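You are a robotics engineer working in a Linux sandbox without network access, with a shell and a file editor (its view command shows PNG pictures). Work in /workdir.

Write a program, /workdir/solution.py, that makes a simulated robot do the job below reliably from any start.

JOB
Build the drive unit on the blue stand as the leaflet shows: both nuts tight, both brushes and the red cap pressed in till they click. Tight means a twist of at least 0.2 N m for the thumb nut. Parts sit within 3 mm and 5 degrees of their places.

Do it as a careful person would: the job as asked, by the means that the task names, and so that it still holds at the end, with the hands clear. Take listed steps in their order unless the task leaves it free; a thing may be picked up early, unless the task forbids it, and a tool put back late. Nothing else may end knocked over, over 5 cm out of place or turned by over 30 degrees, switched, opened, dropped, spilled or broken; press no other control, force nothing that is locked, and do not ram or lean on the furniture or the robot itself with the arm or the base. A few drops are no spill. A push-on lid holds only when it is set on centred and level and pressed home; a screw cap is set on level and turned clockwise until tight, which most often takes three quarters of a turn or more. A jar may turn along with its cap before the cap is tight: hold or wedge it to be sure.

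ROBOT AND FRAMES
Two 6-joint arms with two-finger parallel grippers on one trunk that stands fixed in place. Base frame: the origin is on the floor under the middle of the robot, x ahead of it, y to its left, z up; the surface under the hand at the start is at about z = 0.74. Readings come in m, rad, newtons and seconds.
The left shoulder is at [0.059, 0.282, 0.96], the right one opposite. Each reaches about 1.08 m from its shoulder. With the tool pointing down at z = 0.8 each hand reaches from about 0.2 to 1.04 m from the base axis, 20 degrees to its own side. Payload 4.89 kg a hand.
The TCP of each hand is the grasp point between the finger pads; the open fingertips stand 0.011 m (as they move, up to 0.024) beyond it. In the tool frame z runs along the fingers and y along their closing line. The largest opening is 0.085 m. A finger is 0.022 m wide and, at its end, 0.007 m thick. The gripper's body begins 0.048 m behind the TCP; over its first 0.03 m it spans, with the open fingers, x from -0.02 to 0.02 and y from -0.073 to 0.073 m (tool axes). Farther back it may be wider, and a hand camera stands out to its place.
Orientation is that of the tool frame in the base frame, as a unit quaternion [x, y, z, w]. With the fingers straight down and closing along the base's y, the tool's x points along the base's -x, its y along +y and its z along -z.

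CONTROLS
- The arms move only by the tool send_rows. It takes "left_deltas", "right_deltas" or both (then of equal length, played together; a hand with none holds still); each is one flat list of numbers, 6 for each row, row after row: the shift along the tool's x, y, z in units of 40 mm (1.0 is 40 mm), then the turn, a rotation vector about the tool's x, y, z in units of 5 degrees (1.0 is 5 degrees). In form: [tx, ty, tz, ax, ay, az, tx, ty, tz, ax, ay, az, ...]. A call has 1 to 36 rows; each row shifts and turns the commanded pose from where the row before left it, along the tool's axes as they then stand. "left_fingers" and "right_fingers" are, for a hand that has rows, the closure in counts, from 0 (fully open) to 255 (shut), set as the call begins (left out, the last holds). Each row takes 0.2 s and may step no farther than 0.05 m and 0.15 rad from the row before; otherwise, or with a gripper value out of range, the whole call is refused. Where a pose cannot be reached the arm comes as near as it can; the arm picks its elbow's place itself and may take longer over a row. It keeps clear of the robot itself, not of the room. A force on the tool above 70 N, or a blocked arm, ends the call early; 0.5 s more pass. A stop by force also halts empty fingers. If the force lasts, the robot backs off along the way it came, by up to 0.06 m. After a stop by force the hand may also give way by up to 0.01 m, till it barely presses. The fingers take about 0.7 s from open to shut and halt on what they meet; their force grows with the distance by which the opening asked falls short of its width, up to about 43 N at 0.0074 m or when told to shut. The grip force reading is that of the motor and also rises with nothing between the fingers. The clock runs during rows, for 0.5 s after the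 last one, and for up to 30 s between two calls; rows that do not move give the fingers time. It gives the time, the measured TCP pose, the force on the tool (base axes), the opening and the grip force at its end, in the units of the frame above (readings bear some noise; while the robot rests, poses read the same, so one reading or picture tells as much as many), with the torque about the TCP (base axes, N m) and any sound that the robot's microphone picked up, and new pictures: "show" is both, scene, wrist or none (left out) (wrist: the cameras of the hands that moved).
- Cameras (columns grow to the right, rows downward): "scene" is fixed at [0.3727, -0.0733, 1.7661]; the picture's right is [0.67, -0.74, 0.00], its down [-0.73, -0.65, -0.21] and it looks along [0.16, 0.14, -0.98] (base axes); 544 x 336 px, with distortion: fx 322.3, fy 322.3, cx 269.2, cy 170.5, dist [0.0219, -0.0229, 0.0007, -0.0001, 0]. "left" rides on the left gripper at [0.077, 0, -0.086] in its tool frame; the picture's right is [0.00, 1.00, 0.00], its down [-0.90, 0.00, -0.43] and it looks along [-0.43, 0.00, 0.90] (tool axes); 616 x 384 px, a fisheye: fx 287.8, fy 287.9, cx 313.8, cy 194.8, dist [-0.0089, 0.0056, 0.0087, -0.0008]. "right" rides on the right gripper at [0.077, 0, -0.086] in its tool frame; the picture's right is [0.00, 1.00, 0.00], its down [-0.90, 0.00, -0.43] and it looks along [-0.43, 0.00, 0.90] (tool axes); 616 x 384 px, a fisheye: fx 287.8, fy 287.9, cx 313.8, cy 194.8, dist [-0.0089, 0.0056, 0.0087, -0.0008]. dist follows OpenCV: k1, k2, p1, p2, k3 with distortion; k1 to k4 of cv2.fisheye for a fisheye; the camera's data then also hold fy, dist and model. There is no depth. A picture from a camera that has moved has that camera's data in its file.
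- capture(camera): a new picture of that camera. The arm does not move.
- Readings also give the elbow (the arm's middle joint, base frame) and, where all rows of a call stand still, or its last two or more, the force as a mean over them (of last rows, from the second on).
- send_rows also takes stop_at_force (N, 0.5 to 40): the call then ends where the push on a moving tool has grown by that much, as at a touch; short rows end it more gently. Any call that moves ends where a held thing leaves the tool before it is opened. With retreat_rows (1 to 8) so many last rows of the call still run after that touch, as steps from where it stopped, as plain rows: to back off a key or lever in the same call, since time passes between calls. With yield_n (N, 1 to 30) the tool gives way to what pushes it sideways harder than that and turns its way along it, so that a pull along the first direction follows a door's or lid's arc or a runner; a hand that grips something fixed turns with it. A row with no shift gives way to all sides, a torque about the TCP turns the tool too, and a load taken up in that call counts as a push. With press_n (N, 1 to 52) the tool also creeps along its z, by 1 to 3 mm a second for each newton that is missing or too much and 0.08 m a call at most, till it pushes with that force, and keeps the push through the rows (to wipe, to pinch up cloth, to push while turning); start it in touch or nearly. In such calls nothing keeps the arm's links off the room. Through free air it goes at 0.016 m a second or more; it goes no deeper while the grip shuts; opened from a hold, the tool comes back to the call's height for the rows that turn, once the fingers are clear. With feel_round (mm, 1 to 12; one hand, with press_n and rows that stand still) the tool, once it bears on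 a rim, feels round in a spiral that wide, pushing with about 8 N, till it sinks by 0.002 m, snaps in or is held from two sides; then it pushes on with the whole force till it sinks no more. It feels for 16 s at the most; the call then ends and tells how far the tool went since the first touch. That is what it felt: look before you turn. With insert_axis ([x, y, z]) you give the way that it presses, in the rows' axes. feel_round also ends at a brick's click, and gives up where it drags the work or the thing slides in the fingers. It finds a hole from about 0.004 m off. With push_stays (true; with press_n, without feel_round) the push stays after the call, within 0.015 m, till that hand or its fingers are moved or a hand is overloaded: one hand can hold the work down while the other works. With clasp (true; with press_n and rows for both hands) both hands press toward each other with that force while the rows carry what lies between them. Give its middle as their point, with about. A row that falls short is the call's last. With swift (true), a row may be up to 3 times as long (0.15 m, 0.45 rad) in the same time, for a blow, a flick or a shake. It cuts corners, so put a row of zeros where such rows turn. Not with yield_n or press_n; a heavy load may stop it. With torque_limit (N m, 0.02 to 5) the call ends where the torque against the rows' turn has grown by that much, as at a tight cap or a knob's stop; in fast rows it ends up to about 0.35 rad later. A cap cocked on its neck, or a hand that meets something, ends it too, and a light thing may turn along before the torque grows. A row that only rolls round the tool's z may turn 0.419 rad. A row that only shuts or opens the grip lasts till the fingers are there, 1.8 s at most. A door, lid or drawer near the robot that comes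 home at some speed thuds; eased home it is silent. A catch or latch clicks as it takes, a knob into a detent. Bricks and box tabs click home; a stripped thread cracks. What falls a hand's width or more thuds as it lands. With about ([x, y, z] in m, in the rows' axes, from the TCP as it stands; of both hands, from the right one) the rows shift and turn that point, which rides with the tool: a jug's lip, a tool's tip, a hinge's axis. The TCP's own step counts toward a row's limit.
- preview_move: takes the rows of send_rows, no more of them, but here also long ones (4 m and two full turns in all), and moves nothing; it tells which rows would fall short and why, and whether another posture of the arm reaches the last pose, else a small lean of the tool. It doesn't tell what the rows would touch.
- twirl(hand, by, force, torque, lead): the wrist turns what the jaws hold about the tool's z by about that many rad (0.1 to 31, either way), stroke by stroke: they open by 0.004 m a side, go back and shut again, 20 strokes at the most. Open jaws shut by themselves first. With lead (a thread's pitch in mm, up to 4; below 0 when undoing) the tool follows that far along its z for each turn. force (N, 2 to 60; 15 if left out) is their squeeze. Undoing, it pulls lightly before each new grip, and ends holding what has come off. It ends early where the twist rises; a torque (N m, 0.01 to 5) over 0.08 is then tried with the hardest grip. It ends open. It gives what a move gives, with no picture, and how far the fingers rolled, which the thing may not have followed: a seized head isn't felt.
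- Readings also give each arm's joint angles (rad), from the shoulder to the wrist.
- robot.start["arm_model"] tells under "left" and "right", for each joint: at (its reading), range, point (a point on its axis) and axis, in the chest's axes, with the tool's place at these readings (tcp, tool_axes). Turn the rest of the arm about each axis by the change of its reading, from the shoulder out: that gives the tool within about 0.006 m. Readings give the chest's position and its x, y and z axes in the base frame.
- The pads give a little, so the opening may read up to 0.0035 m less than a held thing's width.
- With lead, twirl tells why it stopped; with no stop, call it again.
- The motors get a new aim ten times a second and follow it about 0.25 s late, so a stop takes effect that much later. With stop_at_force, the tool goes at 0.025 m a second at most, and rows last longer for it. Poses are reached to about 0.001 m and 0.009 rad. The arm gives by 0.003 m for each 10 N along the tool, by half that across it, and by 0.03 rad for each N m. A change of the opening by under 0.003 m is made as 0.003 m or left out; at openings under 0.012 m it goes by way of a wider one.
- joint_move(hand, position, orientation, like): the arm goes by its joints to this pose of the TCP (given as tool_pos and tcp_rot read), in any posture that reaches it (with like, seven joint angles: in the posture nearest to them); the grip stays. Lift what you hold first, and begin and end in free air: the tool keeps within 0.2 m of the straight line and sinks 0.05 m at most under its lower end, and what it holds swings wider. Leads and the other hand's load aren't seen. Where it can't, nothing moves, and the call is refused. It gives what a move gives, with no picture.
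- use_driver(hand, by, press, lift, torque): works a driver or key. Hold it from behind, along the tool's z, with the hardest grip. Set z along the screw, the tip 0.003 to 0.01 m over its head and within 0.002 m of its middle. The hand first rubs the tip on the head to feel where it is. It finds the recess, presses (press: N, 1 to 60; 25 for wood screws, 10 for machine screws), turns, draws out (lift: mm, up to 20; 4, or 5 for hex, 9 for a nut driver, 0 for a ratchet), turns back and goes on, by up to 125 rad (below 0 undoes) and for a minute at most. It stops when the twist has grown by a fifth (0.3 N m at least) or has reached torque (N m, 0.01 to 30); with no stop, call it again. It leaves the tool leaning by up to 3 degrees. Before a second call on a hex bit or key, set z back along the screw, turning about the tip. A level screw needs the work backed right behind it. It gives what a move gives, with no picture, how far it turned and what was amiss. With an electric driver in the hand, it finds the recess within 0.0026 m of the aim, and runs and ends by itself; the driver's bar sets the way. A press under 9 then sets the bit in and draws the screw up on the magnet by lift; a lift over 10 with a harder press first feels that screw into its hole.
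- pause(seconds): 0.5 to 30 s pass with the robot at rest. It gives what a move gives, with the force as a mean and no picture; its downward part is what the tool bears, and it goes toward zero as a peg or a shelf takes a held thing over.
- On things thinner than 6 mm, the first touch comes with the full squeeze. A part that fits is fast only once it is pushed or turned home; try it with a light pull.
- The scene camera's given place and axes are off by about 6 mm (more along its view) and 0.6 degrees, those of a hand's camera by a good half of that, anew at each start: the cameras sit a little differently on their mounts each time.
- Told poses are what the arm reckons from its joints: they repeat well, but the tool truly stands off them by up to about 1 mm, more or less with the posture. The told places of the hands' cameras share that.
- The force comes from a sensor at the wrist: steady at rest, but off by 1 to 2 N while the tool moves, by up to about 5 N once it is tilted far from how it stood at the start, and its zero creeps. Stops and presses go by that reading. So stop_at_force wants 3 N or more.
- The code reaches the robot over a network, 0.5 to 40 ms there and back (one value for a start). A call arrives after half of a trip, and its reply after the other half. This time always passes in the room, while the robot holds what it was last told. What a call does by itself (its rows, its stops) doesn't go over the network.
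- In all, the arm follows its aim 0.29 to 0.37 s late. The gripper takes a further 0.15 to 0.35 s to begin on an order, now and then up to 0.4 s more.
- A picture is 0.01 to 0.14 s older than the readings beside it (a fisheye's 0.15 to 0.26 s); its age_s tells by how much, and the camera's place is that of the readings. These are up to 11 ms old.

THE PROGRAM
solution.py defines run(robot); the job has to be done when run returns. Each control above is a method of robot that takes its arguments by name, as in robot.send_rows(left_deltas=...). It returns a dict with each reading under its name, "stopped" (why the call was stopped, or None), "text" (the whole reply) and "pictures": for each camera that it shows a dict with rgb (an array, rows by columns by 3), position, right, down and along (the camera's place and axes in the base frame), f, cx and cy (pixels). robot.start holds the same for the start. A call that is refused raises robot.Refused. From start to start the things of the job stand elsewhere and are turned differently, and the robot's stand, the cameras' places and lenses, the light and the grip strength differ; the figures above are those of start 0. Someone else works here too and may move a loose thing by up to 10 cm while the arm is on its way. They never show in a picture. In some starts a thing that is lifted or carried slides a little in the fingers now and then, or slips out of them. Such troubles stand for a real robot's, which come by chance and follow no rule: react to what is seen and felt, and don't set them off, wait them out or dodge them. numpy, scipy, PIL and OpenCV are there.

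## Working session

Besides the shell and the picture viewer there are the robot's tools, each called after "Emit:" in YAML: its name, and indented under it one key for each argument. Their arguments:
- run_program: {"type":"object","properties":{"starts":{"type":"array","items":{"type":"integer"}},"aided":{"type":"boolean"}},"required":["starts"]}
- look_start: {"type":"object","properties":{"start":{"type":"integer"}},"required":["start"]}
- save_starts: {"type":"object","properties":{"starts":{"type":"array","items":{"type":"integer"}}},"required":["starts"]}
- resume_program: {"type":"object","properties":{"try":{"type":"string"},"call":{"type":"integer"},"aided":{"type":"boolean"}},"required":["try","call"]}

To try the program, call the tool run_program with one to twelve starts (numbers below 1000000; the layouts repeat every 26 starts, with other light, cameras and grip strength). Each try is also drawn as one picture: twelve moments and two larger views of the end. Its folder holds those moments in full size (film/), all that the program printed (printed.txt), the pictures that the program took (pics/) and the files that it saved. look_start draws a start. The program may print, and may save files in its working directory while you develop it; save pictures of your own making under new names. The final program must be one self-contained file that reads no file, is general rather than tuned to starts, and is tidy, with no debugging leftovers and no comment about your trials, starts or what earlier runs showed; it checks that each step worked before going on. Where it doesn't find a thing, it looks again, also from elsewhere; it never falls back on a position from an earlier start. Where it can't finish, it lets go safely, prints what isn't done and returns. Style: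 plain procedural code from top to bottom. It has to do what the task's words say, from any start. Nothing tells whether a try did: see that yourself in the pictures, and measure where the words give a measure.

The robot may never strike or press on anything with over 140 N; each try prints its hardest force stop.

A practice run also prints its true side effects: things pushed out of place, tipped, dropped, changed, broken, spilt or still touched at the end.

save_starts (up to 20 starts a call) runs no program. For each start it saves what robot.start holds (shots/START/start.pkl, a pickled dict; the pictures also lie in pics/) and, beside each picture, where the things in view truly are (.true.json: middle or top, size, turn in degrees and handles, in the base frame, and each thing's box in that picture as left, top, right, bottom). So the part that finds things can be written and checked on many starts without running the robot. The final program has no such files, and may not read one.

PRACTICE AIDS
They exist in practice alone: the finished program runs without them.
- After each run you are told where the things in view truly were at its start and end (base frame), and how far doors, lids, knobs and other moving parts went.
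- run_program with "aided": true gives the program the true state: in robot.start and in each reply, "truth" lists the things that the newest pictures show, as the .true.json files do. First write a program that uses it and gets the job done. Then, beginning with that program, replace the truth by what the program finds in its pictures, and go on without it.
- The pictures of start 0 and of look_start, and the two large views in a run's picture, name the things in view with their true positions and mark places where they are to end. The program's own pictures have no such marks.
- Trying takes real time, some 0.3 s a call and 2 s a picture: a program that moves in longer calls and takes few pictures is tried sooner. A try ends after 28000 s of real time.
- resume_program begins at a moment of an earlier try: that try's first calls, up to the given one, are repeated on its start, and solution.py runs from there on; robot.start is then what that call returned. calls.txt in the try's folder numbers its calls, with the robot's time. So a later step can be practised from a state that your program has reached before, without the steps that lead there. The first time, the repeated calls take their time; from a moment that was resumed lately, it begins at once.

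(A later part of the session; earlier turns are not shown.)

```bash
cd /workdir && cat src/35_colours.py src/40_fit.py src/45_find.py
```

```text
# ---------------------------------------------------------------- colours

# Relative to the bench: the two ends of each colour's range of tints, its spread, its range of brightness.
PALETTE = {
    GREEN: ((-0.015, -0.015), (0.003, 0.004), 0.022, (-0.7, 0.4)),
    WOOD: ((0.26, -0.14), (0.38, -0.38), 0.04, (-1.3, 0.1)),
    BLUE: ((-0.08, 0.27), (-0.6, 0.62), 0.06, (-1.6, 0.6)),
    GOLD: ((0.12, -0.24), (0.4, -1.5), 0.08, (-1.6, 0.9)),
    COPPER: ((0.5, -0.34), (0.85, -1.0), 0.08, (-1.6, 0.9)),
    RED: ((0.42, 0.03), (1.2, -0.2), 0.08, (-1.2, 0.9)),
    DARK: ((0.02, 0.03), (0.09, 0.07), 0.05, (-4.0, -0.8)),
    PALE: ((0.06, 0.045), (0.14, 0.04), 0.035, (-0.45, 0.9)),
}


def tones(image):
    """Logarithms of red over green, blue over green, and brightness."""
    red, green, blue = (np.log(image[..., channel] + 8) for channel in range(3))
    return red - green, blue - green, np.maximum(np.maximum(red, green), blue)


def bench_tint(views):
    """The bench's pale green as one camera shows it; all other colours are judged against it."""
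    samples = np.column_stack(tones(np.vstack([view.image[20:220:4, 150:-150:4].reshape(-1, 3) for view in views])))
    samples = samples[(samples[:, 2] > 4.4) & (samples[:, 2] < 5.55), :2]
    tint = np.array([-0.08, -0.06])
    for width in (0.15, 0.1, 0.06, 0.03, 0.03, 0.02, 0.02):
        weights = np.exp(-0.5 * np.sum(((samples - tint) / width) ** 2, 1))
        tint = (weights @ samples + tint) / (weights.sum() + 1)
    return tint


def colour_layers(view):
    """For each colour of the palette, how likely each pixel is to have it, from 0 to 255."""
    if view.colours is None:
        red, blue, light = tones(view.image)
        red, blue = red - np.float32(view.tint[0]), blue - np.float32(view.tint[1])
        bench = light[(np.hypot(red, blue) < 0.025) & (light > 4.3) & (view.free > 0)]
        light = light - np.float32(np.percentile(np.r_[bench, np.full(1500, 5.15)], 65))
        layers = np.full((IRON + 1, *light.shape), 1e-4, np.float32)
        for colour, ((r0, b0), (r1, b1), spread, (dim, bright)) in PALETTE.items():
            share = np.clip(((red - r0) * (r1 - r0) + (blue - b0) * (b1 - b0)) / ((r1 - r0) ** 2 + (b1 - b0) ** 2), 0, 1)
            off = ((red - r0 - share * (r1 - r0)) ** 2 + (blue - b0 - share * (b1 - b0)) ** 2) / spread ** 2
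            off = 1 + (off + ((light - np.clip(light, dim, bright)) / 0.14) ** 2) / 6
            layers[colour] = 0.05 / spread / np.square(off * off)
        view.colours = (255 * layers / layers.sum(0)).astype(np.uint8)
        view.colours[IRON] = view.colours[DARK] + view.colours[PALE]
    return view.colours


# ---------------------------------------------------------------- fitting a shape to pictures

def in_sight(view, points, others):
    seen = look_up(view.free, project(view, points)) > 0
    for thing in others:
        if seen.any():
            back = inverse(thing.pose)
            seen[seen] = ~hidden_by(SHAPES[thing.kind], apply(back, points[seen]), apply(back, view.pose[:3, 3]), 3.0)
    return seen


def visible_edges(shape, pose, view, others=(), most=220):
    """The numbers of the shape's edge samples that show in a view."""
    eye = apply(inverse(pose), view.pose[:3, 3])
    first, second = (np.einsum("ij,ij->i", face, eye - shape.points) > 0 for face in shape.faces)
    chosen = np.flatnonzero(np.where(shape.sharp, True, first != second))
    chosen = chosen[thinned(len(chosen), 2 * most)]
    lifted = shape.points[chosen] + 0.7 * shape.outward[chosen]
    shown = ~hidden_by(shape, lifted, eye)
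    chosen = chosen[shown][in_sight(view, apply(pose, lifted[shown]), others)]
    return chosen[thinned(len(chosen), most)]


def edge_lines(shape, pose, view, chosen):
    """For edge samples: their places, pixels, normals in the picture, and pixels across per millimetre moved."""
    points = apply(pose, shape.points[chosen])
    pixels = project(view, points + np.vstack([np.zeros(3), 0.1 * np.eye(3)])[:, None])
    slopes = (pixels[1:] - pixels[0]) / 0.1
    along = np.einsum("kij,ik->ij", slopes, shape.tangents[chosen] @ pose[:3, :3].T)
    across = unit(along[:, ::-1] * (1, -1))
    return points, pixels[0], across, np.einsum("kij,ij->ik", slopes, across)


def nearest_steps(view, pixels, across, reach):
    """How far along its normal the picture steps near each pixel, and how clear that step is (0 to 1)."""
    step = 0.5 if reach < 3 else 1.0
    offsets = np.arange(-np.ceil(reach / step) - 2, np.ceil(reach / step) + 3) * step
    line = pixels[:, None] + across[:, None] * offsets[:, None]
    aside = (across[:, ::-1] * (1, -1))[:, None]
    profile = sum(cv2.remap(view.image, (line + side * aside).astype(np.float32), None, cv2.INTER_LINEAR,
                            borderMode=cv2.BORDER_REPLICATE) for side in (-1, 0, 1)) / 3
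    change = (profile[:, 2:] - profile[:, :-2]) / (2 * step)
    grey = change.mean(-1)
    strength = np.sqrt(grey ** 2 + 2 * np.sum((change - grey[..., None]) ** 2, -1))
    before, here, after = strength[:, :-2], strength[:, 1:-1], strength[:, 2:]
    merit = np.where((here >= before) & (here > after), here / (here + 8), 0) * np.exp(-0.7 * (offsets[2:-2] / reach) ** 2)
    rows, best = np.arange(len(pixels)), merit.argmax(1)
    before, here, after = before[rows, best], here[rows, best], after[rows, best]
    fine = np.clip(0.5 * (after - before) / np.maximum(2 * here - before - after, 1e-6), -0.5, 0.5)
    return offsets[2:-2][best] + fine * step, np.where(merit[rows, best] > 0, np.clip((here - 1.5) / 4, 0, 1), 0)


def edge_equations(shape, pose, view, chosen, reach, about):
    """Rows of least squares for a small shift and turn (degrees, about a point) of the shape."""
    points, pixels, across, slopes = edge_lines(shape, pose, view, chosen)
    misses, clarity = nearest_steps(view, pixels, across, reach)
    return np.hstack([slopes, np.radians(np.cross(points - about, slopes))]), misses, clarity


def robust_solve(rows, misses, weights, scale, prior, pull):
    answer = np.zeros(rows.shape[1])
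    for spread in (2 * scale, scale, scale):
        trust = weights / (1 + ((misses - rows @ answer) / spread) ** 2) ** 2
        answer = np.linalg.solve((rows.T * trust) @ rows + prior, (rows.T * trust) @ misses + prior @ pull)
    return answer


FREE = (20, 20, 20, 40, 40, 40)
FLAT = (20, 20, 0.01, 0.01, 0.01, 40)
LEVEL = (20, 20, 20, 0.01, 0.01, 40)


def fit(kind, pose, views, others=(), reaches=(4, 3, 2, 1.5), slack=FREE, axes=np.eye(3)):
    """The pose at which a shape's edges lie best on the pictures' edges.

    slack tells how far it is likely to be off the given pose, along and about the given axes.
    """
    shape, start = SHAPES[kind], pose
    both = np.kron(np.eye(2), axes)
    prior = both @ np.diag(4 / np.square(slack, dtype=float)) @ both.T
    for reach in reaches:
        chosen = [(view, visible_edges(shape, pose, view, others)) for view in views]
        for _ in range(2):
            middle = apply(pose, shape.middle)
            blocks = [edge_equations(shape, pose, view, edges, reach, middle) for view, edges in chosen if len(edges)]
            if not blocks:
                return pose
            rows, misses, clarity = (np.concatenate(column) for column in zip(*blocks))
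            pull = np.r_[apply(start, shape.middle) - middle, turn_of(start @ inverse(pose))]
            change = robust_solve(rows, misses, clarity, 0.5 * reach, prior, pull)
            pose = shift(change[:3]) @ turn(change[3:], middle) @ pose
    return pose


def edge_match(kind, pose, views, others=()):
    """The share of a shape's visible edges that the pictures bear out."""
    shape, hits = SHAPES[kind], [np.zeros(6)]
    for view in views:
        chosen = visible_edges(shape, pose, view, others)
        if len(chosen):
            _, pixels, across, _ = edge_lines(shape, pose, view, chosen)
            misses, clarity = nearest_steps(view, pixels, across, 2)
            hits.append(clarity * np.exp(-0.5 * (misses / 0.9) ** 2))
    return float(np.concatenate(hits).mean())


def fit_mount(views, mount, stand):
    """Where the camera truly sits on the hand, from views of the stand from several sides."""
    shape = SHAPES["stand"]
    prior = np.diag(4 / np.square(np.r_[20, 20, 0.01, 0.01, 0.01, 20, 3, 3, 3, 0.5, 0.5, 0.5]))
    for reach in (9, 7, 5, 4, 3, 2, 2, 1.5, 1.5):
        blocks = []
        for view in views:
            chosen = visible_edges(shape, stand, view, most=400)
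            rows, misses, clarity = edge_equations(shape, stand, view, chosen, reach, stand[:3, 3])
            swing = rows[:, 3:] + np.radians(np.cross(stand[:3, 3] - view.pose[:3, 3], rows[:, :3]))
            axes = view.pose[:3, :3]
            blocks.append((np.hstack([rows, -rows[:, :3] @ axes, -swing @ axes]), misses, clarity))
        rows, misses, clarity = (np.concatenate(column) for column in zip(*blocks))
        back = inverse(mount) @ NOMINAL_MOUNT
        change = robust_solve(rows, misses, clarity, 0.5 * reach, prior, np.r_[np.zeros(6), back[:3, 3], turn_of(back)])
        stand = shift(change[:3]) @ turn(change[3:6], stand[:3, 3]) @ stand
        mount = mount @ shift(change[6:9]) @ turn(change[9:])
        for view in views:
            view.pose = view.tool @ mount
    return mount, stand


# ---------------------------------------------------------------- finding things

CELL, STOREY, STOREYS = 2.0, 4.0, 17
PEDESTALS = {"bearing": 6, "washer": 8}
SEARCH_ORDER = FIXTURES + ("armature", "field", "shield", "bracket", "fan", "pulley", "bearing", "brush", "cap", "nut",
                           "collar", "washer", "long sleeve", "short sleeve")


def resting_ways(tilts, spins=(0,), step=15):
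    """Orientations to try, in groups that look too much alike to be told apart before they are fitted."""
    return [[turn(tilt * heading(way)) @ turn(spin * Z) @ (turn(way * Z) if tilt == 90 else np.eye(4))
             for way in range(0, 360, 360 if tilt in (0, 180) else step if tilt == 90 else 45) for spin in spins]
            for tilt in tilts]


def ways_to_try(kind, fallen):
    """A part that may have fallen could lie any way up."""
    half_turn = range(0, 180, 12)
    if kind in FIXTURES:
        return resting_ways([0], range(-24, 25, 3))
    if kind == "armature":
        return [[turn(way * Z) @ turn(tilt * X) for way in range(0, 360, 5)] for tilt in (78, 84, 90, 96, 102)]
    if kind in ("shield", "field", "bracket"):
        tilts = [0, 15, 32] if kind == "bracket" or fallen else [0]
        return resting_ways(tilts + [180] * fallen, half_turn) + resting_ways([90] * fallen, (-27, 0, 27, 90), 10)
    if kind == "brush":
        return resting_ways([90] + [180] * fallen)
    if kind == "fan":
        return resting_ways([0] + [25, 90, 155, 180] * fallen, (0, 10, 20))
    if kind in ("nut", "cap"):
        return resting_ways([0, 25, 50, 90, 155, 180])
    return resting_ways([0, 25, 65, 90])


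def colour_volume(views, low, high):
    """For cells in storeys over the bench: how much the views from above agree on each colour there."""
    places = np.stack(np.meshgrid(np.arange(low[0], high[0], CELL), np.arange(low[1], high[1], CELL), indexing="ij"), -1)
    cells = np.zeros((IRON + 1, STOREYS, *places.shape[:2]), np.uint8)
    for storey in range(STOREYS):
        height = BENCH + STOREY * storey
        sums = np.zeros((*places.shape[:2], len(cells)), np.float32)
        sums[..., AIR] = 1
        for view in views:
            slant = norm(places - view.pose[:2, 3]) / (view.pose[2, 3] - height)
            near = slant < (0.7 if len(views) > 6 else 1.3)
            pixels = project(view, np.column_stack([places[near], np.full(near.sum(), height)]))
            weights = look_up(view.free, pixels) / (1 + (slant[near] / 0.35) ** 2) ** 1.5
            sums[near] += (look_up(colour_layers(view), pixels, slice(None)) * weights.astype(np.float32)).T
        cells[:, storey] = np.moveaxis(255 * sums / sums[..., :IRON].sum(-1, keepdims=True), -1, 0)
    return Record(cells=cells, places=places)


def template(shape, way, most=90):
    """Points on top of a shape turned that way, and points just beside it, with their colours and weights."""
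    points = apply(way, shape.skin - shape.middle)
    floor = points[:, 2].min()
    order = np.argsort(points[:, 2])
    order = order[points[order, 2] - floor < STOREY * (STOREYS - 1)]
    size = int(shape.radius / CELL) + 6
    top = np.full((2 * size, 2 * size), -1)
    top[tuple(np.round(points[order, :2] / CELL).astype(int).T + size)] = np.arange(len(order))
    top = ndimage.grey_closing(top, 2 + int(shape.spacing > CELL))
    distance, nearest = ndimage.distance_transform_edt(top < 0, return_indices=True)
    blocks = []
    for zone, sign in ((top >= 0, 1), ((distance > 1.5) & (distance < 3), -1)):
        cells = np.random.default_rng(0).permutation(np.argwhere(zone))[:most]
        source = order[top[tuple(nearest[:, cells[:, 0], cells[:, 1]])]]
        colours = shape.colours[source]
        weights = np.bincount(colours)[colours] ** -0.5
        blocks.append((cells - size, points[source, 2] - floor, colours, sign * weights / weights.sum() / 255))
    return [np.concatenate(column) for column in zip(*blocks)], -floor


def guesses(volume, kind, allowed, fallen, most):
    """The most likely places of a kind of thing; at each, the best pose of every group of orientations."""
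    shape, (_, _, rows, columns) = SHAPES[kind], volume.cells.shape
    key = np.bincount(shape.colours, 1 + 4 * (shape.colours < DARK)).argmax()
    present = ndimage.uniform_filter(volume.cells[key, 1:14].max(0), 3) > 90
    reach = 1 + 2 * int(np.clip(0.5 * shape.radius, 4, 22) / CELL)
    stride = 1 if shape.radius < 25 else 2 if shape.radius < 110 else 3
    spots = np.argwhere((ndimage.maximum_filter(present, reach) & allowed)[::stride, ::stride]) * stride
    if not len(spots):
        return []
    places = volume.places[tuple(spots.T)]
    groups = []
    for ways in ways_to_try(kind, fallen):
        scores, poses = [], []
        for way in ways:
            (cells, heights, colours, weights), middle = template(shape, way)
            for lift in (0,) if kind in FIXTURES else (0, 7, 15):
                storeys = np.minimum(np.round((heights + lift) / STOREY).astype(int), STOREYS - 1)
                offsets = ((colours.astype(int) * STOREYS + storeys) * rows + cells[:, 0]) * columns + cells[:, 1]
                found = volume.cells.take(np.add.outer(offsets, spots @ (columns, 1)), mode="clip")
                scores.append(weights.astype(np.float32) @ found.astype(np.float32))
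                poses.append(shift((BENCH + lift + middle) * Z) @ way @ shift(-shape.middle))
        groups.append((np.max(scores, 0), np.argmax(scores, 0), poses))
    best, answer = np.max([scores for scores, _, _ in groups], 0), []
    while len(answer) < most and best.max() > 0.25:
        apart = norm(places - places[best.argmax()])
        picks = [(np.where(apart < 8, scores, -1), choice, poses) for scores, choice, poses in groups]
        answer.append([shift(np.r_[places[scores.argmax()], 0]) @ poses[choice[scores.argmax()]]
                       for number, (scores, choice, poses) in enumerate(picks)
                       if number == 0 or scores.max() > best.max() - 0.3])
        best[apart < max(13, 0.6 * shape.radius)] = -1
    return answer


def colour_match(kind, pose, views, others=()):
    """How much of a shape shows its own colours, less how much of what lies just round it does so too."""
    shape, sums = SHAPES[kind], np.array([(0.0, 5.0), (0.0, 3.0)])
    skin, normals, colours = shape.skin[:600], shape.normals[:600], shape.colours[:600]
    mirrors_the_bench = (colours >= PALE) & (normals @ pose[2, :3] < 0.4)
    for view in views:
        eye = apply(inverse(pose), view.pose[:3, 3])
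        facing = np.clip(np.sum(normals * unit(eye - skin), 1), 0, 1) ** 2
        facing *= ~hidden_by(shape, skin + normals, eye) * np.where(mirrors_the_bench, 0.1, 1)
        edges = visible_edges(shape, pose, view, most=120)
        ways = unit(shape.points[edges] - eye)
        aside = unit(np.cross(ways, shape.tangents[edges]))
        aside *= np.sign(np.sum(aside * shape.outward[edges], 1, keepdims=True))
        beside = shape.points[edges] + aside * (0.8 + norm(eye - shape.middle) / 150)
        clear = ~hidden_by(shape, beside + 250 * ways, eye)
        rim = colour_at(shape, shape.points[edges] - 0.9 * shape.outward[edges])
        for row, (points, expected, weights) in enumerate(((skin, colours, facing), (beside, rim, clear))):
            points = apply(pose, points)
            weights = weights * in_sight(view, points, others)
            sums[row] += weights @ (look_up(colour_layers(view), project(view, points), expected) / 255), weights.sum()
    return sums[0, 0] / sums[0, 1] - sums[1, 0] / sums[1, 1]


def likeness(kind, pose, views, others=()):
    return (colour_match(kind, pose, views, others) + edge_match(kind, pose, views, others)) / 2


def middle_of(thing):
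    return apply(thing.pose, SHAPES[thing.kind].middle)


def skin_of(thing):
    return apply(thing.pose, SHAPES[thing.kind].skin)


def things_near(things, place, distance):
    return [thing for thing in things if norm(middle_of(thing) - place) < SHAPES[thing.kind].radius + distance]


def best_views(views, place, count):
    showing = [view for view in views if look_up(view.free, project(view, place))]
    return sorted(showing, key=lambda view: norm(view.pose[:3, 3] - place))[:count]


def overlap(thing, others):
    """The share of a thing's surface that would lie inside other things, their holes, or the bench."""
    points = skin_of(thing)[:300]
    inside = points[:, 2] < BENCH - 1.5
    for other in others:
        shape = SHAPES[other.kind]
        inside |= colour_at(Record(grid=shape.core, origin=shape.origin), apply(inverse(other.pose), points))
    return inside.mean()


def supports(kind, place, known):
    """The heights of the flat surfaces that a thing at this place could rest on."""
    heights = [BENCH]
    for thing in known:
        spots = apply(inverse(thing.pose), np.column_stack([circle(8, *place[:2], corners=8), np.full(8, BENCH + 3)]))
        if thing.kind in FIXTURES + ("stand",) and kind not in FIXTURES and colour_at(SHAPES[thing.kind], spots).any():
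            heights.append(BENCH + (6 if thing.kind == "stand" else 9))
            if thing.kind == "board" and kind in PEDESTALS:
                heights.append(heights[-1] + PEDESTALS[kind])
    return heights


def examine(kind, poses, views, known):
    """Fits each of several poses at one place, and gives the thing that explains the pictures best."""
    shape = SHAPES[kind]
    place = apply(poses[0], shape.middle)
    views = best_views(views, place, 6 if shape.radius > 60 else 4)
    near = things_near(known, place, shape.radius + 15)
    tall = [thing for thing in near if thing.kind != "board"]
    reaches = (5, 4, 3, 2, 1.5)
    options = []
    for pose in poses:
        fits = [] if kind in FIXTURES else [(fit(kind, pose, views, tall, reaches, (5, 5, 4, 6, 6, 10)), 0)]
        if min(abs(pose[2, 2]), 1 - abs(pose[2, 2])) < 1e-6 and kind != "armature":
            lowest = apply(pose, shape.corners)[:, 2].min()
            fits += [(fit(kind, shift((height - lowest) * Z) @ pose, views, tall, reaches, FLAT), 0.04)
                     for height in supports(kind, place, near)]
        for fitted, bonus in fits:
            thing = Record(kind=kind, pose=fitted, state="loose")
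            thing.score = likeness(kind, fitted, views, tall) - overlap(thing, near) + bonus
            options.append(thing)
    return max(options, key=lambda thing: thing.score + 0.02 * thing.pose[2, 2])


def find_things(volume, views, wanted, known, allowed, fallen=False):
    """Looks for the wanted kinds of things, the large ones first, as they may hide or mimic small ones."""
    found = []
    for kind in sorted(set(wanted), key=SEARCH_ORDER.index):
        count, free, options, chosen = wanted.count(kind), allowed.copy(), [], []
        for thing in known + found:
            if thing.kind not in FIXTURES + ("stand", "armature") and SHAPES[kind].radius < 25:
                free &= ~footprint(volume, thing)
        for poses in guesses(volume, kind, free, fallen, count + 9):
            options.append(examine(kind, poses, views, known + found))
            chosen = []
            for thing in sorted(options, key=lambda thing: -thing.score):
                if len(chosen) < count and thing.score > 0.45 and overlap(thing, chosen) < 0.1 and all(
                        norm(middle_of(thing) - middle_of(other)) > 12 for other in chosen):
                    chosen.append(thing)
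            if len(chosen) == count and (chosen[-1].score > 0.8 or chosen[-1].score > 0.66 and len(options) > count + 1):
                break
        found += chosen
        LOG.append((kind, options, chosen))
    return found


def backdrop(volume, stand):
    """How far each cell lies behind the foot of a leaflet that stands at the back of the bench."""
    ahead = volume.places[..., 0] - stand.pose[0, 3]
    covered = cv2.morphologyEx((volume.cells[GREEN, 0] < 110).astype(np.uint8), cv2.MORPH_OPEN, np.ones((9, 61), np.uint8))
    covered = np.cumprod((covered & (ahead > 185))[::-1], 0)[::-1]
    return CELL * np.cumsum(covered, 0)


def footprint(volume, thing):
    marks = np.zeros(volume.places.shape[:2], np.uint8)
    cells = np.round((skin_of(thing)[:, :2] - volume.places[0, 0]) / CELL).astype(int)
    marks[tuple(cells[np.all((cells >= 0) & (cells < marks.shape), 1)].T)] = 1
    return cv2.morphologyEx(marks, cv2.MORPH_CLOSE, np.ones((7, 7), np.uint8)) > 0


LOG = []
```

```bash
cd /workdir && cat src/60_arms.py src/65_clear.py src/70_survey.py; cat body.py
```

```text
# ---------------------------------------------------------------- moving the arms

DOWN = np.diag([-1.0, 1.0, -1.0, 1.0])
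ROLL_LIMIT = 168


class Setback(Exception):
    """Something didn't go as planned."""


def take_readings(cell, reply):
    for hand in cell.hands:
        hand.pose = shift(1000 * np.array(reply[hand.name + "_tool_pos"]) + hand.offset)
        hand.pose[:3, :3] = Rotation.from_quat(reply[hand.name + "_tcp_rot"]).as_matrix()
        hand.opening = 1000 * reply[hand.name + "_opening"]
        hand.force = np.array(reply[hand.name + "_ft_force"])
        hand.torque = np.array(reply[hand.name + "_ft_torque"])
    cell.reply = reply


def make_cell(robot):
    cell = Record(robot=robot, hands=[], things=[], stand=None, clutter=np.zeros((0, 3)))
    for name, side in (("left", 1), ("right", -1)):
        base = 1000 * np.add(robot.start["chest position"], robot.start["arm_model"][name]["point"][0])
        cell.hands.append(Record(name=name, side=side, base=base, offset=np.zeros(3), mount=NOMINAL_MOUNT, tint=None,
                                 held=None, grip=None))
    take_readings(cell, robot.start)
    for hand, other in zip(cell.hands, cell.hands[::-1]):
        hand.aim, hand.other = hand.pose, other
    return cell


def posture(hand, tool):
    """How the arm stands with its tool at a pose. Its links are pairs of end points."""
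    pointing = tool[:3, 2]
    wrist = tool[:3, 3] - 242 * pointing
    out = wrist - hand.base
    swing = np.degrees(np.arctan2(out[1], out[0]) + hand.side * np.arcsin(min(1, 134 / norm(out[:2]))))
    ahead, inward = heading(swing), heading(swing - 90 * hand.side)
    stub = unit(ahead * -pointing[2] + Z * (pointing @ ahead))
    knuckle = wrist - 100 * stub
    span = knuckle - 134 * inward - hand.base
    length = norm(span)
    along = (425 ** 2 - 392 ** 2 + length ** 2) / (2 * length)
    elbow = hand.base + along * unit(span) + np.sqrt(max(0, 425 ** 2 - along ** 2)) * unit(Z * (span @ ahead) - ahead * span[2])
    roll = np.degrees(np.arctan2(stub @ tool[:3, 1], -stub @ tool[:3, 0]))
    return Record(roll=roll, spare=817 - length,
                  possible=length < 806 and span @ ahead > 150 and abs(pointing @ inward) < 0.96,
                  links=np.array([(hand.base + 138 * inward, elbow + 138 * inward), (elbow, hand.base + span),
                                  (knuckle - 147 * inward, knuckle), (knuckle, wrist + 10 * stub),
                                  (wrist - 20 * pointing, wrist + 105 * pointing)]))


def within_reach(hand, tool):
    arm = posture(hand, tool)
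    return arm.possible and abs(arm.roll) < ROLL_LIMIT


def tool_pose(place, yaw=0.0, lean=(0, 0, 0)):
    return shift(place) @ turn(lean) @ turn(yaw * Z) @ DOWN


def yaw_and_lean(tool):
    lean = unit(np.cross(-Z, tool[:3, 2])) * angle_between(-Z, tool[:3, 2])
    upright = turn(-lean) @ tool
    return np.degrees(np.arctan2(-upright[1, 0], -upright[0, 0])), lean


def line(hand, start, goal, step=42.0):
    """Poses on a straight way, turning whichever way round the wrist allows."""
    (first_yaw, first_lean), (last_yaw, last_lean) = yaw_and_lean(start), yaw_and_lean(goal)
    short = (last_yaw - first_yaw + 180) % 360 - 180
    for sweep in (short, short - np.copysign(360, short)):
        turning = norm(last_lean - first_lean) + abs(sweep)
        count = int(max(norm(goal[:3, 3] - start[:3, 3]) / step, turning / 8)) + 1
        poses = [tool_pose(start[:3, 3] + share * (goal[:3, 3] - start[:3, 3]), first_yaw + share * sweep,
                           first_lean + share * (last_lean - first_lean)) for share in np.linspace(0, 1, count + 1)]
        if np.abs(np.diff([posture(hand, pose).roll for pose in poses])).max() < 180:
            break
    return poses[1:]


def closure(opening):
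    return int(np.clip(round((85.2 - opening) / 0.335), 0, 255)) if opening else 255


def rows_between(poses):
    steps = [inverse(a) @ b for a, b in zip(poses, poses[1:])]
    return [float(value) for step in steps for value in (*step[:3, 3] / 40, *turn_of(step) / 5)]


def send(cell, hand, poses, opening=None, **options):
    """Plays a row for each pose. Tells why the robot stopped early, or None."""
    if opening is not None:
        options[hand.name + "_fingers"] = closure(opening)
    for first in range(0, len(poses), 36):
        batch = [hand.aim] + poses[first:first + 36]
        options[hand.name + "_deltas"] = rows_between(batch)
        take_readings(cell, cell.robot.send_rows(**options))
        gave_way = cell.reply["stopped"] or "press_n" in options or "yield_n" in options
        hand.aim = hand.pose if gave_way else batch[-1]
        if cell.reply["stopped"]:
            break
    return cell.reply["stopped"]


def move(cell, hand, *goals, opening=None, step=42.0):
    """Goes through free air from goal to goal, and waits till the arm stands still."""
    poses = [hand.aim]
    for goal in goals:
        poses += line(hand, poses[-1], goal, step)
    stopped = send(cell, hand, poses[1:] + 2 * poses[-1:], opening)
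    if stopped:
        raise Setback(f"the {hand.name} arm was stopped: {stopped}")
    hand.aim = between(hand.aim, hand.pose, 0.3)


def set_fingers(cell, hand, opening):
    return send(cell, hand, [hand.aim], opening)


def look(cell, hand):
    picture = cell.robot.capture(camera=hand.name)["pictures"][hand.name]
    return make_view(picture, hand)


def viewpoint(target, distance, yaw, lean=(0, 0, 0), off_axis=12):
    """The tool's pose that shows a target in the part of the picture that the fingers leave free."""
    sight = np.array([-np.sin(np.radians(off_axis)), 0, np.cos(np.radians(off_axis))])
    return tool_pose(target, yaw, lean) @ shift(-NOMINAL_MOUNT[:3, 3] - distance * sight)


# ---------------------------------------------------------------- keeping clear of things

LINK_RADII = np.array([62, 52, 43, 43, 41])


def obstacles(cell, *but):
    """Points on everything that stands on the bench."""
    return np.vstack([cell.clutter] + [skin_of(thing) for thing in cell.things if thing.state != "held" and thing not in but])


def hand_points(opening, spacing=16):
    return np.vstack([list(itertools.product(*[np.linspace(a, b, 2 + int((b - a) / spacing)) for a, b in zip(low, high)]))
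                      for low, high in zip(*hand_boxes(opening))])


def hand_room(tool, opening, points, most=10.0):
    """How near the hand comes to any of the points, up to a distance that is ample."""
    local = (points - tool[:3, 3]) @ tool[:3, :3]
    room = most
    for low, high in zip(*hand_boxes(opening)):
        near = local[(local[:, 2] < high[2] + room) & (local[:, 0] > low[0] - room) & (local[:, 0] < high[0] + room)]
        if len(near):
            room = min(room, norm(np.maximum(np.maximum(low - near, near - high), 0)).min())
    return room


def link_distances(links, points):
    starts, ways = links[:, None, 0], links[:, None, 1] - links[:, None, 0]
    along = np.clip(np.sum((points - starts) * ways, -1) / np.sum(ways ** 2, -1), 0, 1)
    return norm(points - starts - along[..., None] * ways) - LINK_RADII[:, None]


def arm_room(hand, tool, points):
    links = posture(hand, tool).links
    points = points[points[:, 2] > links[..., 2].min() - 70][::5]
    return link_distances(links, points).min(initial=links[..., 2].min() - 60 - BENCH)


def height_map(points, margin):
    heights = np.full((300, 400), BENCH, np.float32)
    np.maximum.at(heights, map_cells(points), points[:, 2])
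    return cv2.dilate(heights, cv2.getStructuringElement(cv2.MORPH_ELLIPSE, (margin // 2 + 1,) * 2))


def map_cells(points):
    return tuple(np.clip(((points[:, :2] + (0, 800)) / 4).astype(int), 0, (299, 399)).T)


def safe_height(cell, hand, tools, margin=16):
    """The lowest height of the TCP at which the hand and its load clear everything in all these poses."""
    heights, body = height_map(obstacles(cell), margin), hand_points(hand.opening if hand.held else 85)
    if hand.held:
        body = np.vstack([body, apply(hand.grip, SHAPES[hand.held.kind].skin[:400])])
    else:
        body = np.vstack([body, hand_points(20)])
    height = BENCH
    for tool in tools:
        wrist = [np.linspace(a, b, 8) + way for a, b in posture(hand, tool).links[2:]
                 for way in (-36 * Z, *(28 * heading(90 * k) - 24 * Z for k in range(4)))]
        points = np.vstack([apply(tool, body), *wrist])
        height = max(height, tool[2, 3] + np.max(heights[map_cells(points)] - points[:, 2]) + 0.75 * margin)
    return height


def at_least(tool, height):
    return shift(max(0, height - tool[2, 3]) * Z) @ tool


def cross_over(cell, hand, goal, *then, opening=None, lowest=BENCH):
    """Goes straight up as far as needed, across, and straight down to the goal."""
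    height = max(lowest, safe_height(cell, hand, [hand.aim] + line(hand, hand.aim, goal, 15)))
    move(cell, hand, at_least(hand.aim, height), at_least(goal, height), goal, *then, opening=opening)


def park(cell, hand):
    place = tool_pose(hand.base + (330, 110 * hand.side, 70))
    if norm(hand.aim[:3, 3] - place[:3, 3]) > 10:
        cross_over(cell, hand, place, lowest=BENCH + 220)


def travel(cell, hand, goal, *then, opening=None):
    park(cell, hand.other)
    far = norm(goal[:2, 3] - hand.aim[:2, 3]) > 130
    from_afar = abs(hand.aim[1, 3]) > 500 and hand.aim[2, 3] > BENCH + 250
    cross_over(cell, hand, goal, *then, opening=opening, lowest=BENCH + (220 if from_afar else 100 if far else 0))


# ---------------------------------------------------------------- getting to know the bench

def look_from(cell, hand, tool):
    """A picture from that pose, or from as much higher and nearer as it takes."""
    tool = at_least(tool, safe_height(cell, hand, [tool]))
    while posture(hand, tool).spare < 14:
        tool = shift(10 * unit((hand.base - tool[:3, 3]) * (1, 1, 0))) @ tool
        tool = at_least(tool, safe_height(cell, hand, [tool]))
    travel(cell, hand, tool, opening=85)
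    return look(cell, hand)


def blue_patch(views):
    """The middle of the blue patch in front of the robot that is most like the stand's plate."""
    places = np.mgrid[350:900:4, -300:350:4, BENCH + 15:BENCH + 16][..., 0].transpose(1, 2, 0)
    blue, seen = np.zeros((2, *places.shape[:2]))
    for view in views:
        pixels = project(view, places)
        weights = look_up(view.free, pixels) / norm(places - view.pose[:3, 3]) ** 2
        blue += weights * look_up(colour_layers(view), pixels, BLUE) / 255
        seen += weights
    blue = ndimage.gaussian_filter(blue / np.maximum(seen, 1e-12), 9)
    return places[np.unravel_index(blue.argmax(), blue.shape)] if blue.max() > 0.5 else None


def calibrate(cell, hand, place):
    """Learns the camera's true mount and colour cast from views round the stand, and gives the stand's pose."""
    views = [look_from(cell, hand, viewpoint(place, 285, yaw, lean)) for yaw, lean in (
        (0, (0, 0, 0)), (0, (24, 0, 0)), (0, (0, -24, 0)), (0, (-24, 0, 0)), (90, (0, -8, 0)), (-90, (0, -8, 0)))]
    hand.tint = bench_tint(views)
    for view in views:
        view.tint = hand.tint
    place = blue_patch(views)
    if place is None:
        raise Setback("the blue stand is not where it seemed to be")
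    stand = max((fit("stand", shift((place[0] + ahead, place[1], BENCH)) @ turn(yaw * Z), views[:1], (), (14, 10, 7, 4, 2), FLAT)
                 for yaw in range(0, 180, 15) for ahead in (-8, 0)), key=lambda pose: edge_match("stand", pose, views[:1]))
    hand.mount, stand = fit_mount(views, hand.mount, stand)
    if edge_match("stand", stand, views) < 0.5:
        raise Setback("the blue stand could not be made out")
    return stand


def find_stand(cell):
    cell.clutter = np.mgrid[300:960:12, -450:600:12, BENCH + 130:BENCH + 131].reshape(3, -1).T
    views = []
    for hand in cell.hands:
        views.append(make_view(cell.robot.start["pictures"][hand.name], hand))
        views[-1].tint = hand.tint = bench_tint(views[-1:])
    for ahead, aside in ((560, 0), (720, 0), (420, 0), (600, 200), (600, -200)):
        views.append(look_from(cell, cell.hands[1], tool_pose((ahead, aside, BENCH + 290))))
        place = blue_patch(views)
        if place is not None:
            stands = [calibrate(cell, hand, place) for hand in cell.hands[::-1]]
            cell.stand = Record(kind="stand", pose=stands[0].copy(), state="fixed")
            cell.stand.pose[:3, 3] = (stands[0][:3, 3] + stands[1][:3, 3]) / 2
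            cell.things.append(cell.stand)
            for hand, stand in zip(cell.hands[::-1], stands):
                hand.offset = cell.stand.pose[:3, 3] - stand[:3, 3]
                hand.aim = shift(hand.offset) @ hand.aim
            return
    raise Setback("the blue stand was not found")


def nearer_hand(cell, place):
    return min(cell.hands, key=lambda hand: norm(hand.base[:2] - place[:2]))


def survey_views(cell):
    views = []
    for column, aside in enumerate((400, 265, 130, -5, -140, -275)):
        for ahead in (-240, -125, -10, 105)[::-1 if column % 2 else 1]:
            hand = cell.hands[0 if aside > 0 else 1]
            views.append(look_from(cell, hand, viewpoint(cell.stand.pose[:3, 3] + (ahead, aside, 0), 285, 0, off_axis=0)))
    return views


def grown(mask, millimetres):
    return ndimage.distance_transform_edt(~mask) * CELL <= millimetres if mask.any() else mask


def note_clutter(cell, volume, bench, behind):
    """Keeps points for what is no part of the kit: leaflets, pegs and whatever else covers the bench."""
    known = np.any([footprint(volume, thing) for thing in cell.things], 0)
    covered = bench & (volume.cells[GREEN, 0] < 60) & (volume.cells[AIR, 0] < 200) & (behind == 0) & ~grown(known, 10)
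    covered = ndimage.binary_opening(covered, iterations=2)[::2, ::2]
    places, behind = volume.places[::2, ::2], behind[::2, ::2]
    blocks = [np.column_stack([places[covered], np.full(covered.sum(), BENCH + height)]) for height in (15, 30, 45)]
    feet = places[(behind > 0) & (behind <= 2 * CELL)]
    blocks += [np.column_stack([feet + (0.66 * height - 2, 0), np.full(len(feet), BENCH + height)]) for height in range(0, 260, 5)]
    for board in cell.things:
        if board.kind == "board":
            rows = (-28, 32) if board.pose[1, 3] > cell.stand.pose[1, 3] else (32,)
            blocks += [apply(board.pose, np.column_stack([circle(5, x, y, 6), np.full(6, height)]))
                       for x in rows for y in (-81, -27, 27, 81) for height in (14, 19)]
    cell.clutter = np.vstack(blocks)


def survey(cell, wanted, fallen=False):
    """Looks over the whole bench for the wanted kinds of things."""
    views = survey_views(cell)
    middle = cell.stand.pose[:3, 3]
    volume = colour_volume(views, middle - (290, 400, 0), middle + (310, 560, 0))
    green = ndimage.binary_opening(volume.cells[GREEN, 0] > 180, iterations=3)
    bench = np.outer(green.mean(1) > 0.05, green.mean(0) > 0.1)
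    behind = backdrop(volume, cell.stand)
    allowed = bench & ~grown(behind > 0, 8)
    cell.things += find_things(volume, views, [kind for kind in wanted if kind in FIXTURES], cell.things, allowed)
    own_wood = np.any([footprint(volume, thing) for thing in cell.things], 0)
    other_wood = ndimage.binary_opening(bench & (volume.cells[WOOD, 2] > 128) & ~grown(own_wood, 25), iterations=3)
    allowed &= grown(~grown(other_wood, 30), 30)
    cell.things += find_things(volume, views, [kind for kind in wanted if kind not in FIXTURES], cell.things, allowed, fallen)
    note_clutter(cell, volume, bench, behind)
    cell.area = Record(places=volume.places, allowed=allowed)
    return views


def run(robot):
    build_shapes();cell=make_cell(Spy(robot));t=time.time()
    find_stand(cell);print(cell.stand.pose[:3,3],turn_of(cell.stand.pose),[h.offset for h in cell.hands],time.time()-t)
    V=survey(cell,['board','board','post','cradle']+KIT);pickle.dump([pack(v) for v in V],open('V.pkl','wb'));show(cell);print(time.time()-t)
    take_readings(cell,cell.robot.pause(seconds=.5));save_state(cell,'surveyed')
```

```bash
cd /workdir && cat dev.py dims.py t7.py t9.py tools_view.py truth.py; ls runs | tail -20; nproc; free -g
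```

```text
import os; os.environ['OPENBLAS_NUM_THREADS']='1'; os.system('sh /workdir/build.sh')
from core import *
import core, cam, pickle, time, glob
from truth import truth
from tools_view import grid
NAME={'end shield':'shield','field stack':'field','motor armature':'armature','brush bracket':'bracket','ball bearing':'bearing','thick washer':'washer','shaft collar':'collar','cooling fan':'fan','belt pulley':'pulley','thumb nut':'nut','carbon brush':'brush'}
def raw_views(i,mounts=None):
    "survey+calibration views; tcp reconstructed from told camera pose"
    V=[]
    for p in cam.dataset(i):
        R=cam.Rc(p)@NOMINAL_MOUNT[:3,:3].T
        v=make_view(p,Record(name=p['hand'],pose=shift(p['position']*1000-R@NOMINAL_MOUNT[:3,3]),opening=85,tint=None,mount=mounts[p['hand']] if mounts else NOMINAL_MOUNT));v.file=p['file'];V.append(v)
    for W in (V[24:31],V[31:]):
        t=bench_tint(W)
        for v in V:
            if v.hand==W[0].hand: v.tint=t
    return V
def draw(view,items,s=3,box=None,others=(),margin=12,size=None):
    "items: (kind,pose); returns BGR crop with edge dots"
    P=[]
    for kind,pose in items:
        sh=SHAPES[kind];ch=visible_edges(sh,pose,view,others,most=500);P.append(project(view,apply(pose,sh.points[ch])))
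    if box is None:
        A=np.vstack([project(view,apply(p,SHAPES[k].corners)) for k,p in items]);c=(A.min(0)+A.max(0))/2;r=(A.max(0)-A.min(0)).max()/2+margin
        box=[int(x) for x in (*(c-r),*(c+r))]
    if size: s=size/max(box[2]-box[0],box[3]-box[1])
    M=np.array([[s,0,-s*box[0]],[0,s,-s*box[1]]],float)
    im=cv2.warpAffine(view.image,M,(int(s*(box[2]-box[0])),int(s*(box[3]-box[1]))),flags=cv2.INTER_CUBIC)
    im=np.clip(im,0,255).astype(np.uint8)[:,:,::-1].copy()
    for k,p in enumerate(P):
        for q in p: cv2.circle(im,(int(round((q[0]-box[0])*s)),int(round((q[1]-box[1])*s))),1 if s>2 else 0,[(255,0,255),(0,0,255),(255,255,0),(0,255,0)][k%4],-1)
    return im
def rough_stand(V):
    B=[]
    for v in V[:24]:
        im=v.image[:240];r,c=np.nonzero((im[...,2]>1.45*im[...,0]+10)&(im[...,2]>1.15*im[...,1]))
        if len(r):
            d=sight_lines(v,np.c_[c,r]);o=v.pose[:3,3];P=o+d*((755-o[2])/d[:,2:]);B.append(P[(P[:,0]<800)&(P[:,0]>450)&(abs(P[:,1]-30)<250)&(norm(P[:,:2]-o[:2])<170)])
    return np.median(np.concatenate(B),0)

COL=np.array([(255,0,255),(0,200,0),(40,80,130),(255,0,0),(0,230,230),(0,130,255),(0,0,255),(0,0,0),(255,255,255)],float)
def classes(v): return (np.einsum('kij,kc->ijc',colour_layers(v)/255,COL)*(0.4+0.6*v.free[...,None])).astype(np.uint8)
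from dev import *
import json
PAR=json.load(open('/workdir/par.json')) if os.path.exists('/workdir/par.json') else {}
def solids(kind,P):
    return kit_solids(lambda k,d:P.get(k,d))[kind]
DEF={}
kit_solids(lambda k,d:DEF.setdefault(k,d))
def shape_jac(kind,keys):
    sp=4.0 if kind=='stand' else 2.0
    b=SHAPES[kind]=make_shape(solids(kind,PAR),sp)
    feat=lambda s:np.c_[s.points,6*s.faces[0],6*s.faces[1]]
    D=[]
    for k in keys:
        s=make_shape(solids(kind,{**PAR,k:PAR.get(k,DEF[k])+0.05}),sp)
        _,j=cKDTree(feat(s)).query(feat(b));d=s.points[j]-b.points
        d-=b.tangents*np.sum(d*b.tangents,1,keepdims=True);d[norm(d)>0.11]=0;D.append(d/0.05)
    return b,np.array(D)
def save(): json.dump({k:round(float(v),2) for k,v in PAR.items()},open('/workdir/par.json','w'))
def all_shapes():
    for k in kit_solids(lambda k,d:d): SHAPES[k]=make_shape(solids(k,PAR),4.0 if k in FIXTURES+('stand',) else 2.0)
np.set_printoptions(precision=2,suppress=True,linewidth=200)
def unpack(d):
    v=Record(**d);v.image=v.image.astype(np.float32);return v
def close_sets():
    I=[]
    for i in (7,15,20,2):
        for t,V,TT in pickle.load(open(f'/workdir/runs/010_start{i}/D.pkl','rb'))['parts']:
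            I.append((i,NAME.get(t['name'],t['name']),t,V))
    return I
def truth_poses(kind,t):
    c=np.array(t['centre'])*1000;m=SHAPES[kind].middle
    if t['tilt']<3: return [shift(c)@turn(t['yaw']*Z)@shift(-m)]
    if t['tilt']>170: return [shift(c)@turn(180*X)@shift(-m)]
    if kind=='armature': return [shift(c)@turn((t['yaw']+a)*Z)@turn(t['tilt']*X)@shift(-m) for a in range(0,360,3)]
    return [shift(c)@turn(t['tilt']*heading(a))@turn(t['yaw']*Z)@shift(-m) for a in range(0,360,15)]
def fit_dims(kind,keys,I,rounds=5):
    "I: list of [pose,views,slack]"
    for it in range(rounds):
        sh,D=shape_jac(kind,keys);n=len(keys);H=np.eye(n)*3;g=np.zeros(n);reach=(4,3,2.5,2,2,2,2,2)[it]
        for ins in I:
            s,W,slack=ins;s=ins[0]=fit(kind,s,W,slack=slack,reaches=(reach,));A=[];M=[];C=[]
            for view in W:
                ch=visible_edges(sh,s,view,most=600)
                if not len(ch): continue
                rows,mi,cl=edge_equations(sh,s,view,ch,reach,apply(s,sh.middle))
                A.append(np.c_[np.einsum('kij,ij->ik',D[:,ch]@s[:3,:3].T,rows[:,:3]),rows]);M.append(mi);C.append(cl/(1+(mi/(0.6*reach))**2)**2)
            A,M,C=map(np.concatenate,(A,M,C));N=(A.T*C)@A;r=(A.T*C)@M
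            K=N[:n,n:]@np.linalg.inv(N[n:,n:]+np.diag(4/np.square(slack)));H+=N[:n,:n]-K@N[n:,:n];g+=r[:n]-K@r[n:]
        d=np.linalg.solve(H,g)
        for k,x in zip(keys,d): PAR[k]=PAR.get(k,DEF[k])+1.3*x
    print(kind,{k:round(float(PAR[k]),1) for k in keys},[round(edge_match(kind,s,W),2) for s,W,_ in I])
def instances(kind):
    I=[]
    for i,k,t,V in close_sets():
        if k!=kind: continue
        W=[unpack(v) for v in V];p=max(truth_poses(k,t),key=lambda p:edge_match(k,p,W[:2]))
        slack=FREE
        if t['tilt']<3 and abs(t['foot_top_z'][0]-0.74)<0.001: p[2,3]=740;slack=FLAT
        I.append([fit(k,p,W,slack=slack),W,slack])
    return I
def survey(i):
    M,T,D=pickle.load(open('/workdir/cache.pkl','rb'))[i];V=raw_views(i,M)[:24]
    for v,d in zip(V,D): v.pose=shift(d)@v.pose
    return V,T
exec(open('/workdir/harness.py').read())
def offline_survey(d):
    cell=load_state(None,sorted(glob.glob(d+'/state_*.pkl'),key=lambda s:int(s.split('_')[-1][:-4]))[0]);V=[unpack(v) for v in pickle.load(open(d+'/V.pkl','rb'))]
    cell.things=[cell.stand];core.survey_views=lambda c:V;keep={};nc=core.note_clutter;core.LOG.clear()
    def spy(cell,volume,*a): keep['v']=volume;nc(cell,volume,*a)
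    core.note_clutter=spy;core.survey(cell,['board','board','post','cradle']+KIT);core.note_clutter=nc
    return cell,V,keep['v']
def map_image(cell,vol):
    im=np.einsum('kij,kc->ijc',vol.cells[:9,0]/255,COL)*(0.45+0.55*cell.area.allowed[...,None])
    im=cv2.resize(im.astype(np.uint8),None,fx=2,fy=2)
    for p in cell.clutter:
        q=(p[:2]-vol.places[0,0]).astype(int)
        if 0<=q[0]<im.shape[0] and 0<=q[1]<im.shape[1]: im[q[0],q[1]]=(255,255,0)
    for t in cell.things:
        q=(middle_of(t)[:2]-vol.places[0,0]).astype(int);cv2.circle(im,(int(q[1]),int(q[0])),4,(255,0,255),-1)
    return im[::-1,::-1]
from dims import *
import sys
t=time.time();all_shapes();print('shapes',time.time()-t);C=pickle.load(open('cache.pkl','rb'))
for i in map(int,sys.argv[1:]):
    V,T=survey(i);st=Record(kind='stand',pose=T[0][1]);s=st.pose[:3,3];t=time.time();core.LOG.clear()
    vol=colour_volume(V,s-(290,400,0),s+(300,520,0));t1=time.time()-t
    rel=vol.places-s[:2];allowed=(rel[...,0]>-240)&(rel[...,0]<215)&(rel[...,1]>-350)&(rel[...,1]<430)&(backdrop(vol,st)==0)
    F=find_things(vol,V,['board','board','post','cradle']+KIT,[st],allowed);t2=time.time()-t
    out=[]
    for k,p,m in T[1:]:
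        c=apply(p,SHAPES[k].middle);f=min([f for f in F if f.kind==k],key=lambda f:norm(middle_of(f)-c),default=None)
        if f is None: out.append(f'MISS {k}');continue
        d=norm(middle_of(f)-c);a=angle_between(p[:3,2],f.pose[:3,2])
        if k not in('nut','armature','fan','bracket'): a=min(a,180-a)
        if d>3.5 or a>12: out.append(f'{k}@{c[:2].round()} d{d:.0f} a{a:.0f} s{f.score:.2f} true{likeness(k,p,best_views(V,c,4)):.2f}')
    gaps=[]
    for k,o,ch in core.LOG:
        n=(['board','board','post','cradle']+KIT).count(k);lo=ch[-1].score if len(ch)==n else 0;hi=max([x.score for x in o if all(norm(middle_of(x)-middle_of(c))>max(12,.4*SHAPES[k].radius) for c in ch)]+[0])
        if lo<0.58 or lo-hi<0.12: gaps.append(f'{k} {lo:.2f}/{hi:.2f}')
    print(i,f'{t1:.0f}s {t2:.0f}s',out,'|',gaps,flush=True);pickle.dump(F,open(f'/tmp/F{i}.pkl','wb'))
from dims import *
build_shapes();cell,V,vol=offline_survey('runs/012_start20');cv2.imwrite('view/d.png',map_image(cell,vol))
for k,o,ch in core.LOG:
    if k=='long sleeve': print([(middle_of(t).round(),round(t.score,2)) for t in o])
import cv2, numpy as np, sys
def up(path,out,s=3,box=None):
    im=cv2.imread(path)
    if box: im=im[box[1]:box[3],box[0]:box[2]]
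    cv2.imwrite(out,cv2.resize(im,None,fx=s,fy=s,interpolation=cv2.INTER_CUBIC))
def grid(paths,out,cols=2,s=1,box=None):
    ims=[cv2.imread(p) if isinstance(p,str) else p for p in paths]
    if box: ims=[im[box[1]:box[3],box[0]:box[2]] for im in ims]
    ims=[cv2.resize(i,None,fx=s,fy=s,interpolation=cv2.INTER_CUBIC) for i in ims]
    h=max(i.shape[0] for i in ims);w=max(i.shape[1] for i in ims)
    rows=(len(ims)+cols-1)//cols
    G=np.zeros((rows*h,cols*w,3),np.uint8)
    for k,i in enumerate(ims):
        G[k//cols*h:k//cols*h+i.shape[0],k%cols*w:k%cols*w+i.shape[1]]=i
        if isinstance(paths[k],str): cv2.putText(G,paths[k][-32:],(k%cols*w+3,k//cols*h+12),0,0.4,(0,255,255),1)
    cv2.imwrite(out,G)
import json,collections
def truth(i):
    S={}
    for c in ['scene','left','right']:
        for t in json.load(open(f'/workdir/shots/{i%26}/pics/000_{c}.true.json'))['things']:
            S[(t['name'],tuple(t['centre']))]=t
    return list(S.values())
006_start14
006_start15
006_start16
006_start17
006_start18
006_start19
006_start20
006_start21
006_start22
006_start23
007_start24
007_start25
008_start13
009_start13
010_start15
010_start2
010_start20
010_start7
011_start7
012_start20
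2
               total        used        free      shared  buff/cache   available
Mem:               3           0           3           0           0           3
Swap:              0           0           0
```

View /workdir/start0/pics/000_scene.png

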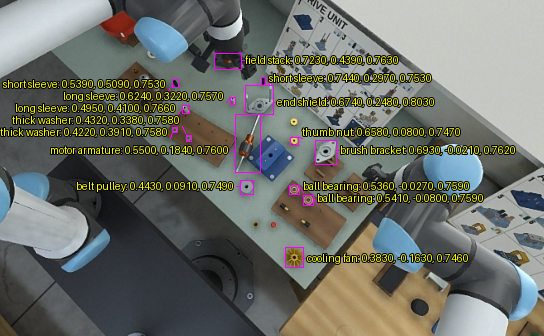

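```bash
cd /workdir && ls view pics | head -60; ls runs/012_start20 | head -20; cat runs/012_start20/printed.txt; tail -3 runs/012_start20/calls.txt | cut -c1-300
```

```text
pics:

view:
a.png
b.png
c.png
d.png
e.png
l0.png
l1.png
l2.png
l3.png
l4.png
l5.png
l6.png
l7.png
l8.png
V.pkl
calls.txt
film
film.png
pics
printed.txt
solution.py
state_78.pkl
[615.37   0.19 740.  ] [ 0.    0.   90.11] [array([-0.21,  0.1 ,  0.  ]), array([ 0.21, -0.1 , -0.  ])] 80.31379652023315
stand [615   0 763] t0 s1.00; board [535 200 744] t0 s0.94; board [ 544 -211  744] t0 s0.91; post [ 704 -263  770] t0 s0.92; cradle [ 711 -135  754] t0 s0.80; armature [ 703 -194  759] t91 s0.72; field [719 300 763] t0 s0.70; shield [653 159 803] t0 s0.79; bracket [744 -87 757] t15 s0.73; fan [716  15 746] t0 s0.83; pulley [421 -84 749] t0 s0.82; bearing [ 579 -189  759] t0 s0.79; bearing [ 587 -136  760] t0 s0.75; brush [ 524 -138  756] t90 s0.77; brush [ 514 -211  756] t90 s0.74; cap [442 -29 747] t0 s0.86; nut [420 263 747] t0 s0.91; nut [779  87 747] t0 s0.85; collar [406 123 747] t0 s0.90; washer [507 227 758] t0 s0.95; washer [507 281 758] t0 s0.94; long sleeve [638 248 758] t0 s0.81; long sleeve [ 823 -186  764] t65 s0.54; short sleeve [456  81 753] t0 s0.85; short sleeve [535 -70 754] t0 s0.83
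203.75378704071045
== state 78: surveyed
76 116.1 s send_rows
77 116.2 s capture
78 136.1 s pause
```

```bash
cd /workdir && python3 -c "
import cv2
for i in range(9): print(i, cv2.imread(f'view/l{i}.png').shape)"
```

```text
0 (972, 1488, 3)
1 (972, 1488, 3)
2 (972, 1488, 3)
3 (972, 1488, 3)
4 (972, 1488, 3)
5 (972, 1488, 3)
6 (972, 1488, 3)
7 (972, 1488, 3)
8 (972, 1488, 3)
```

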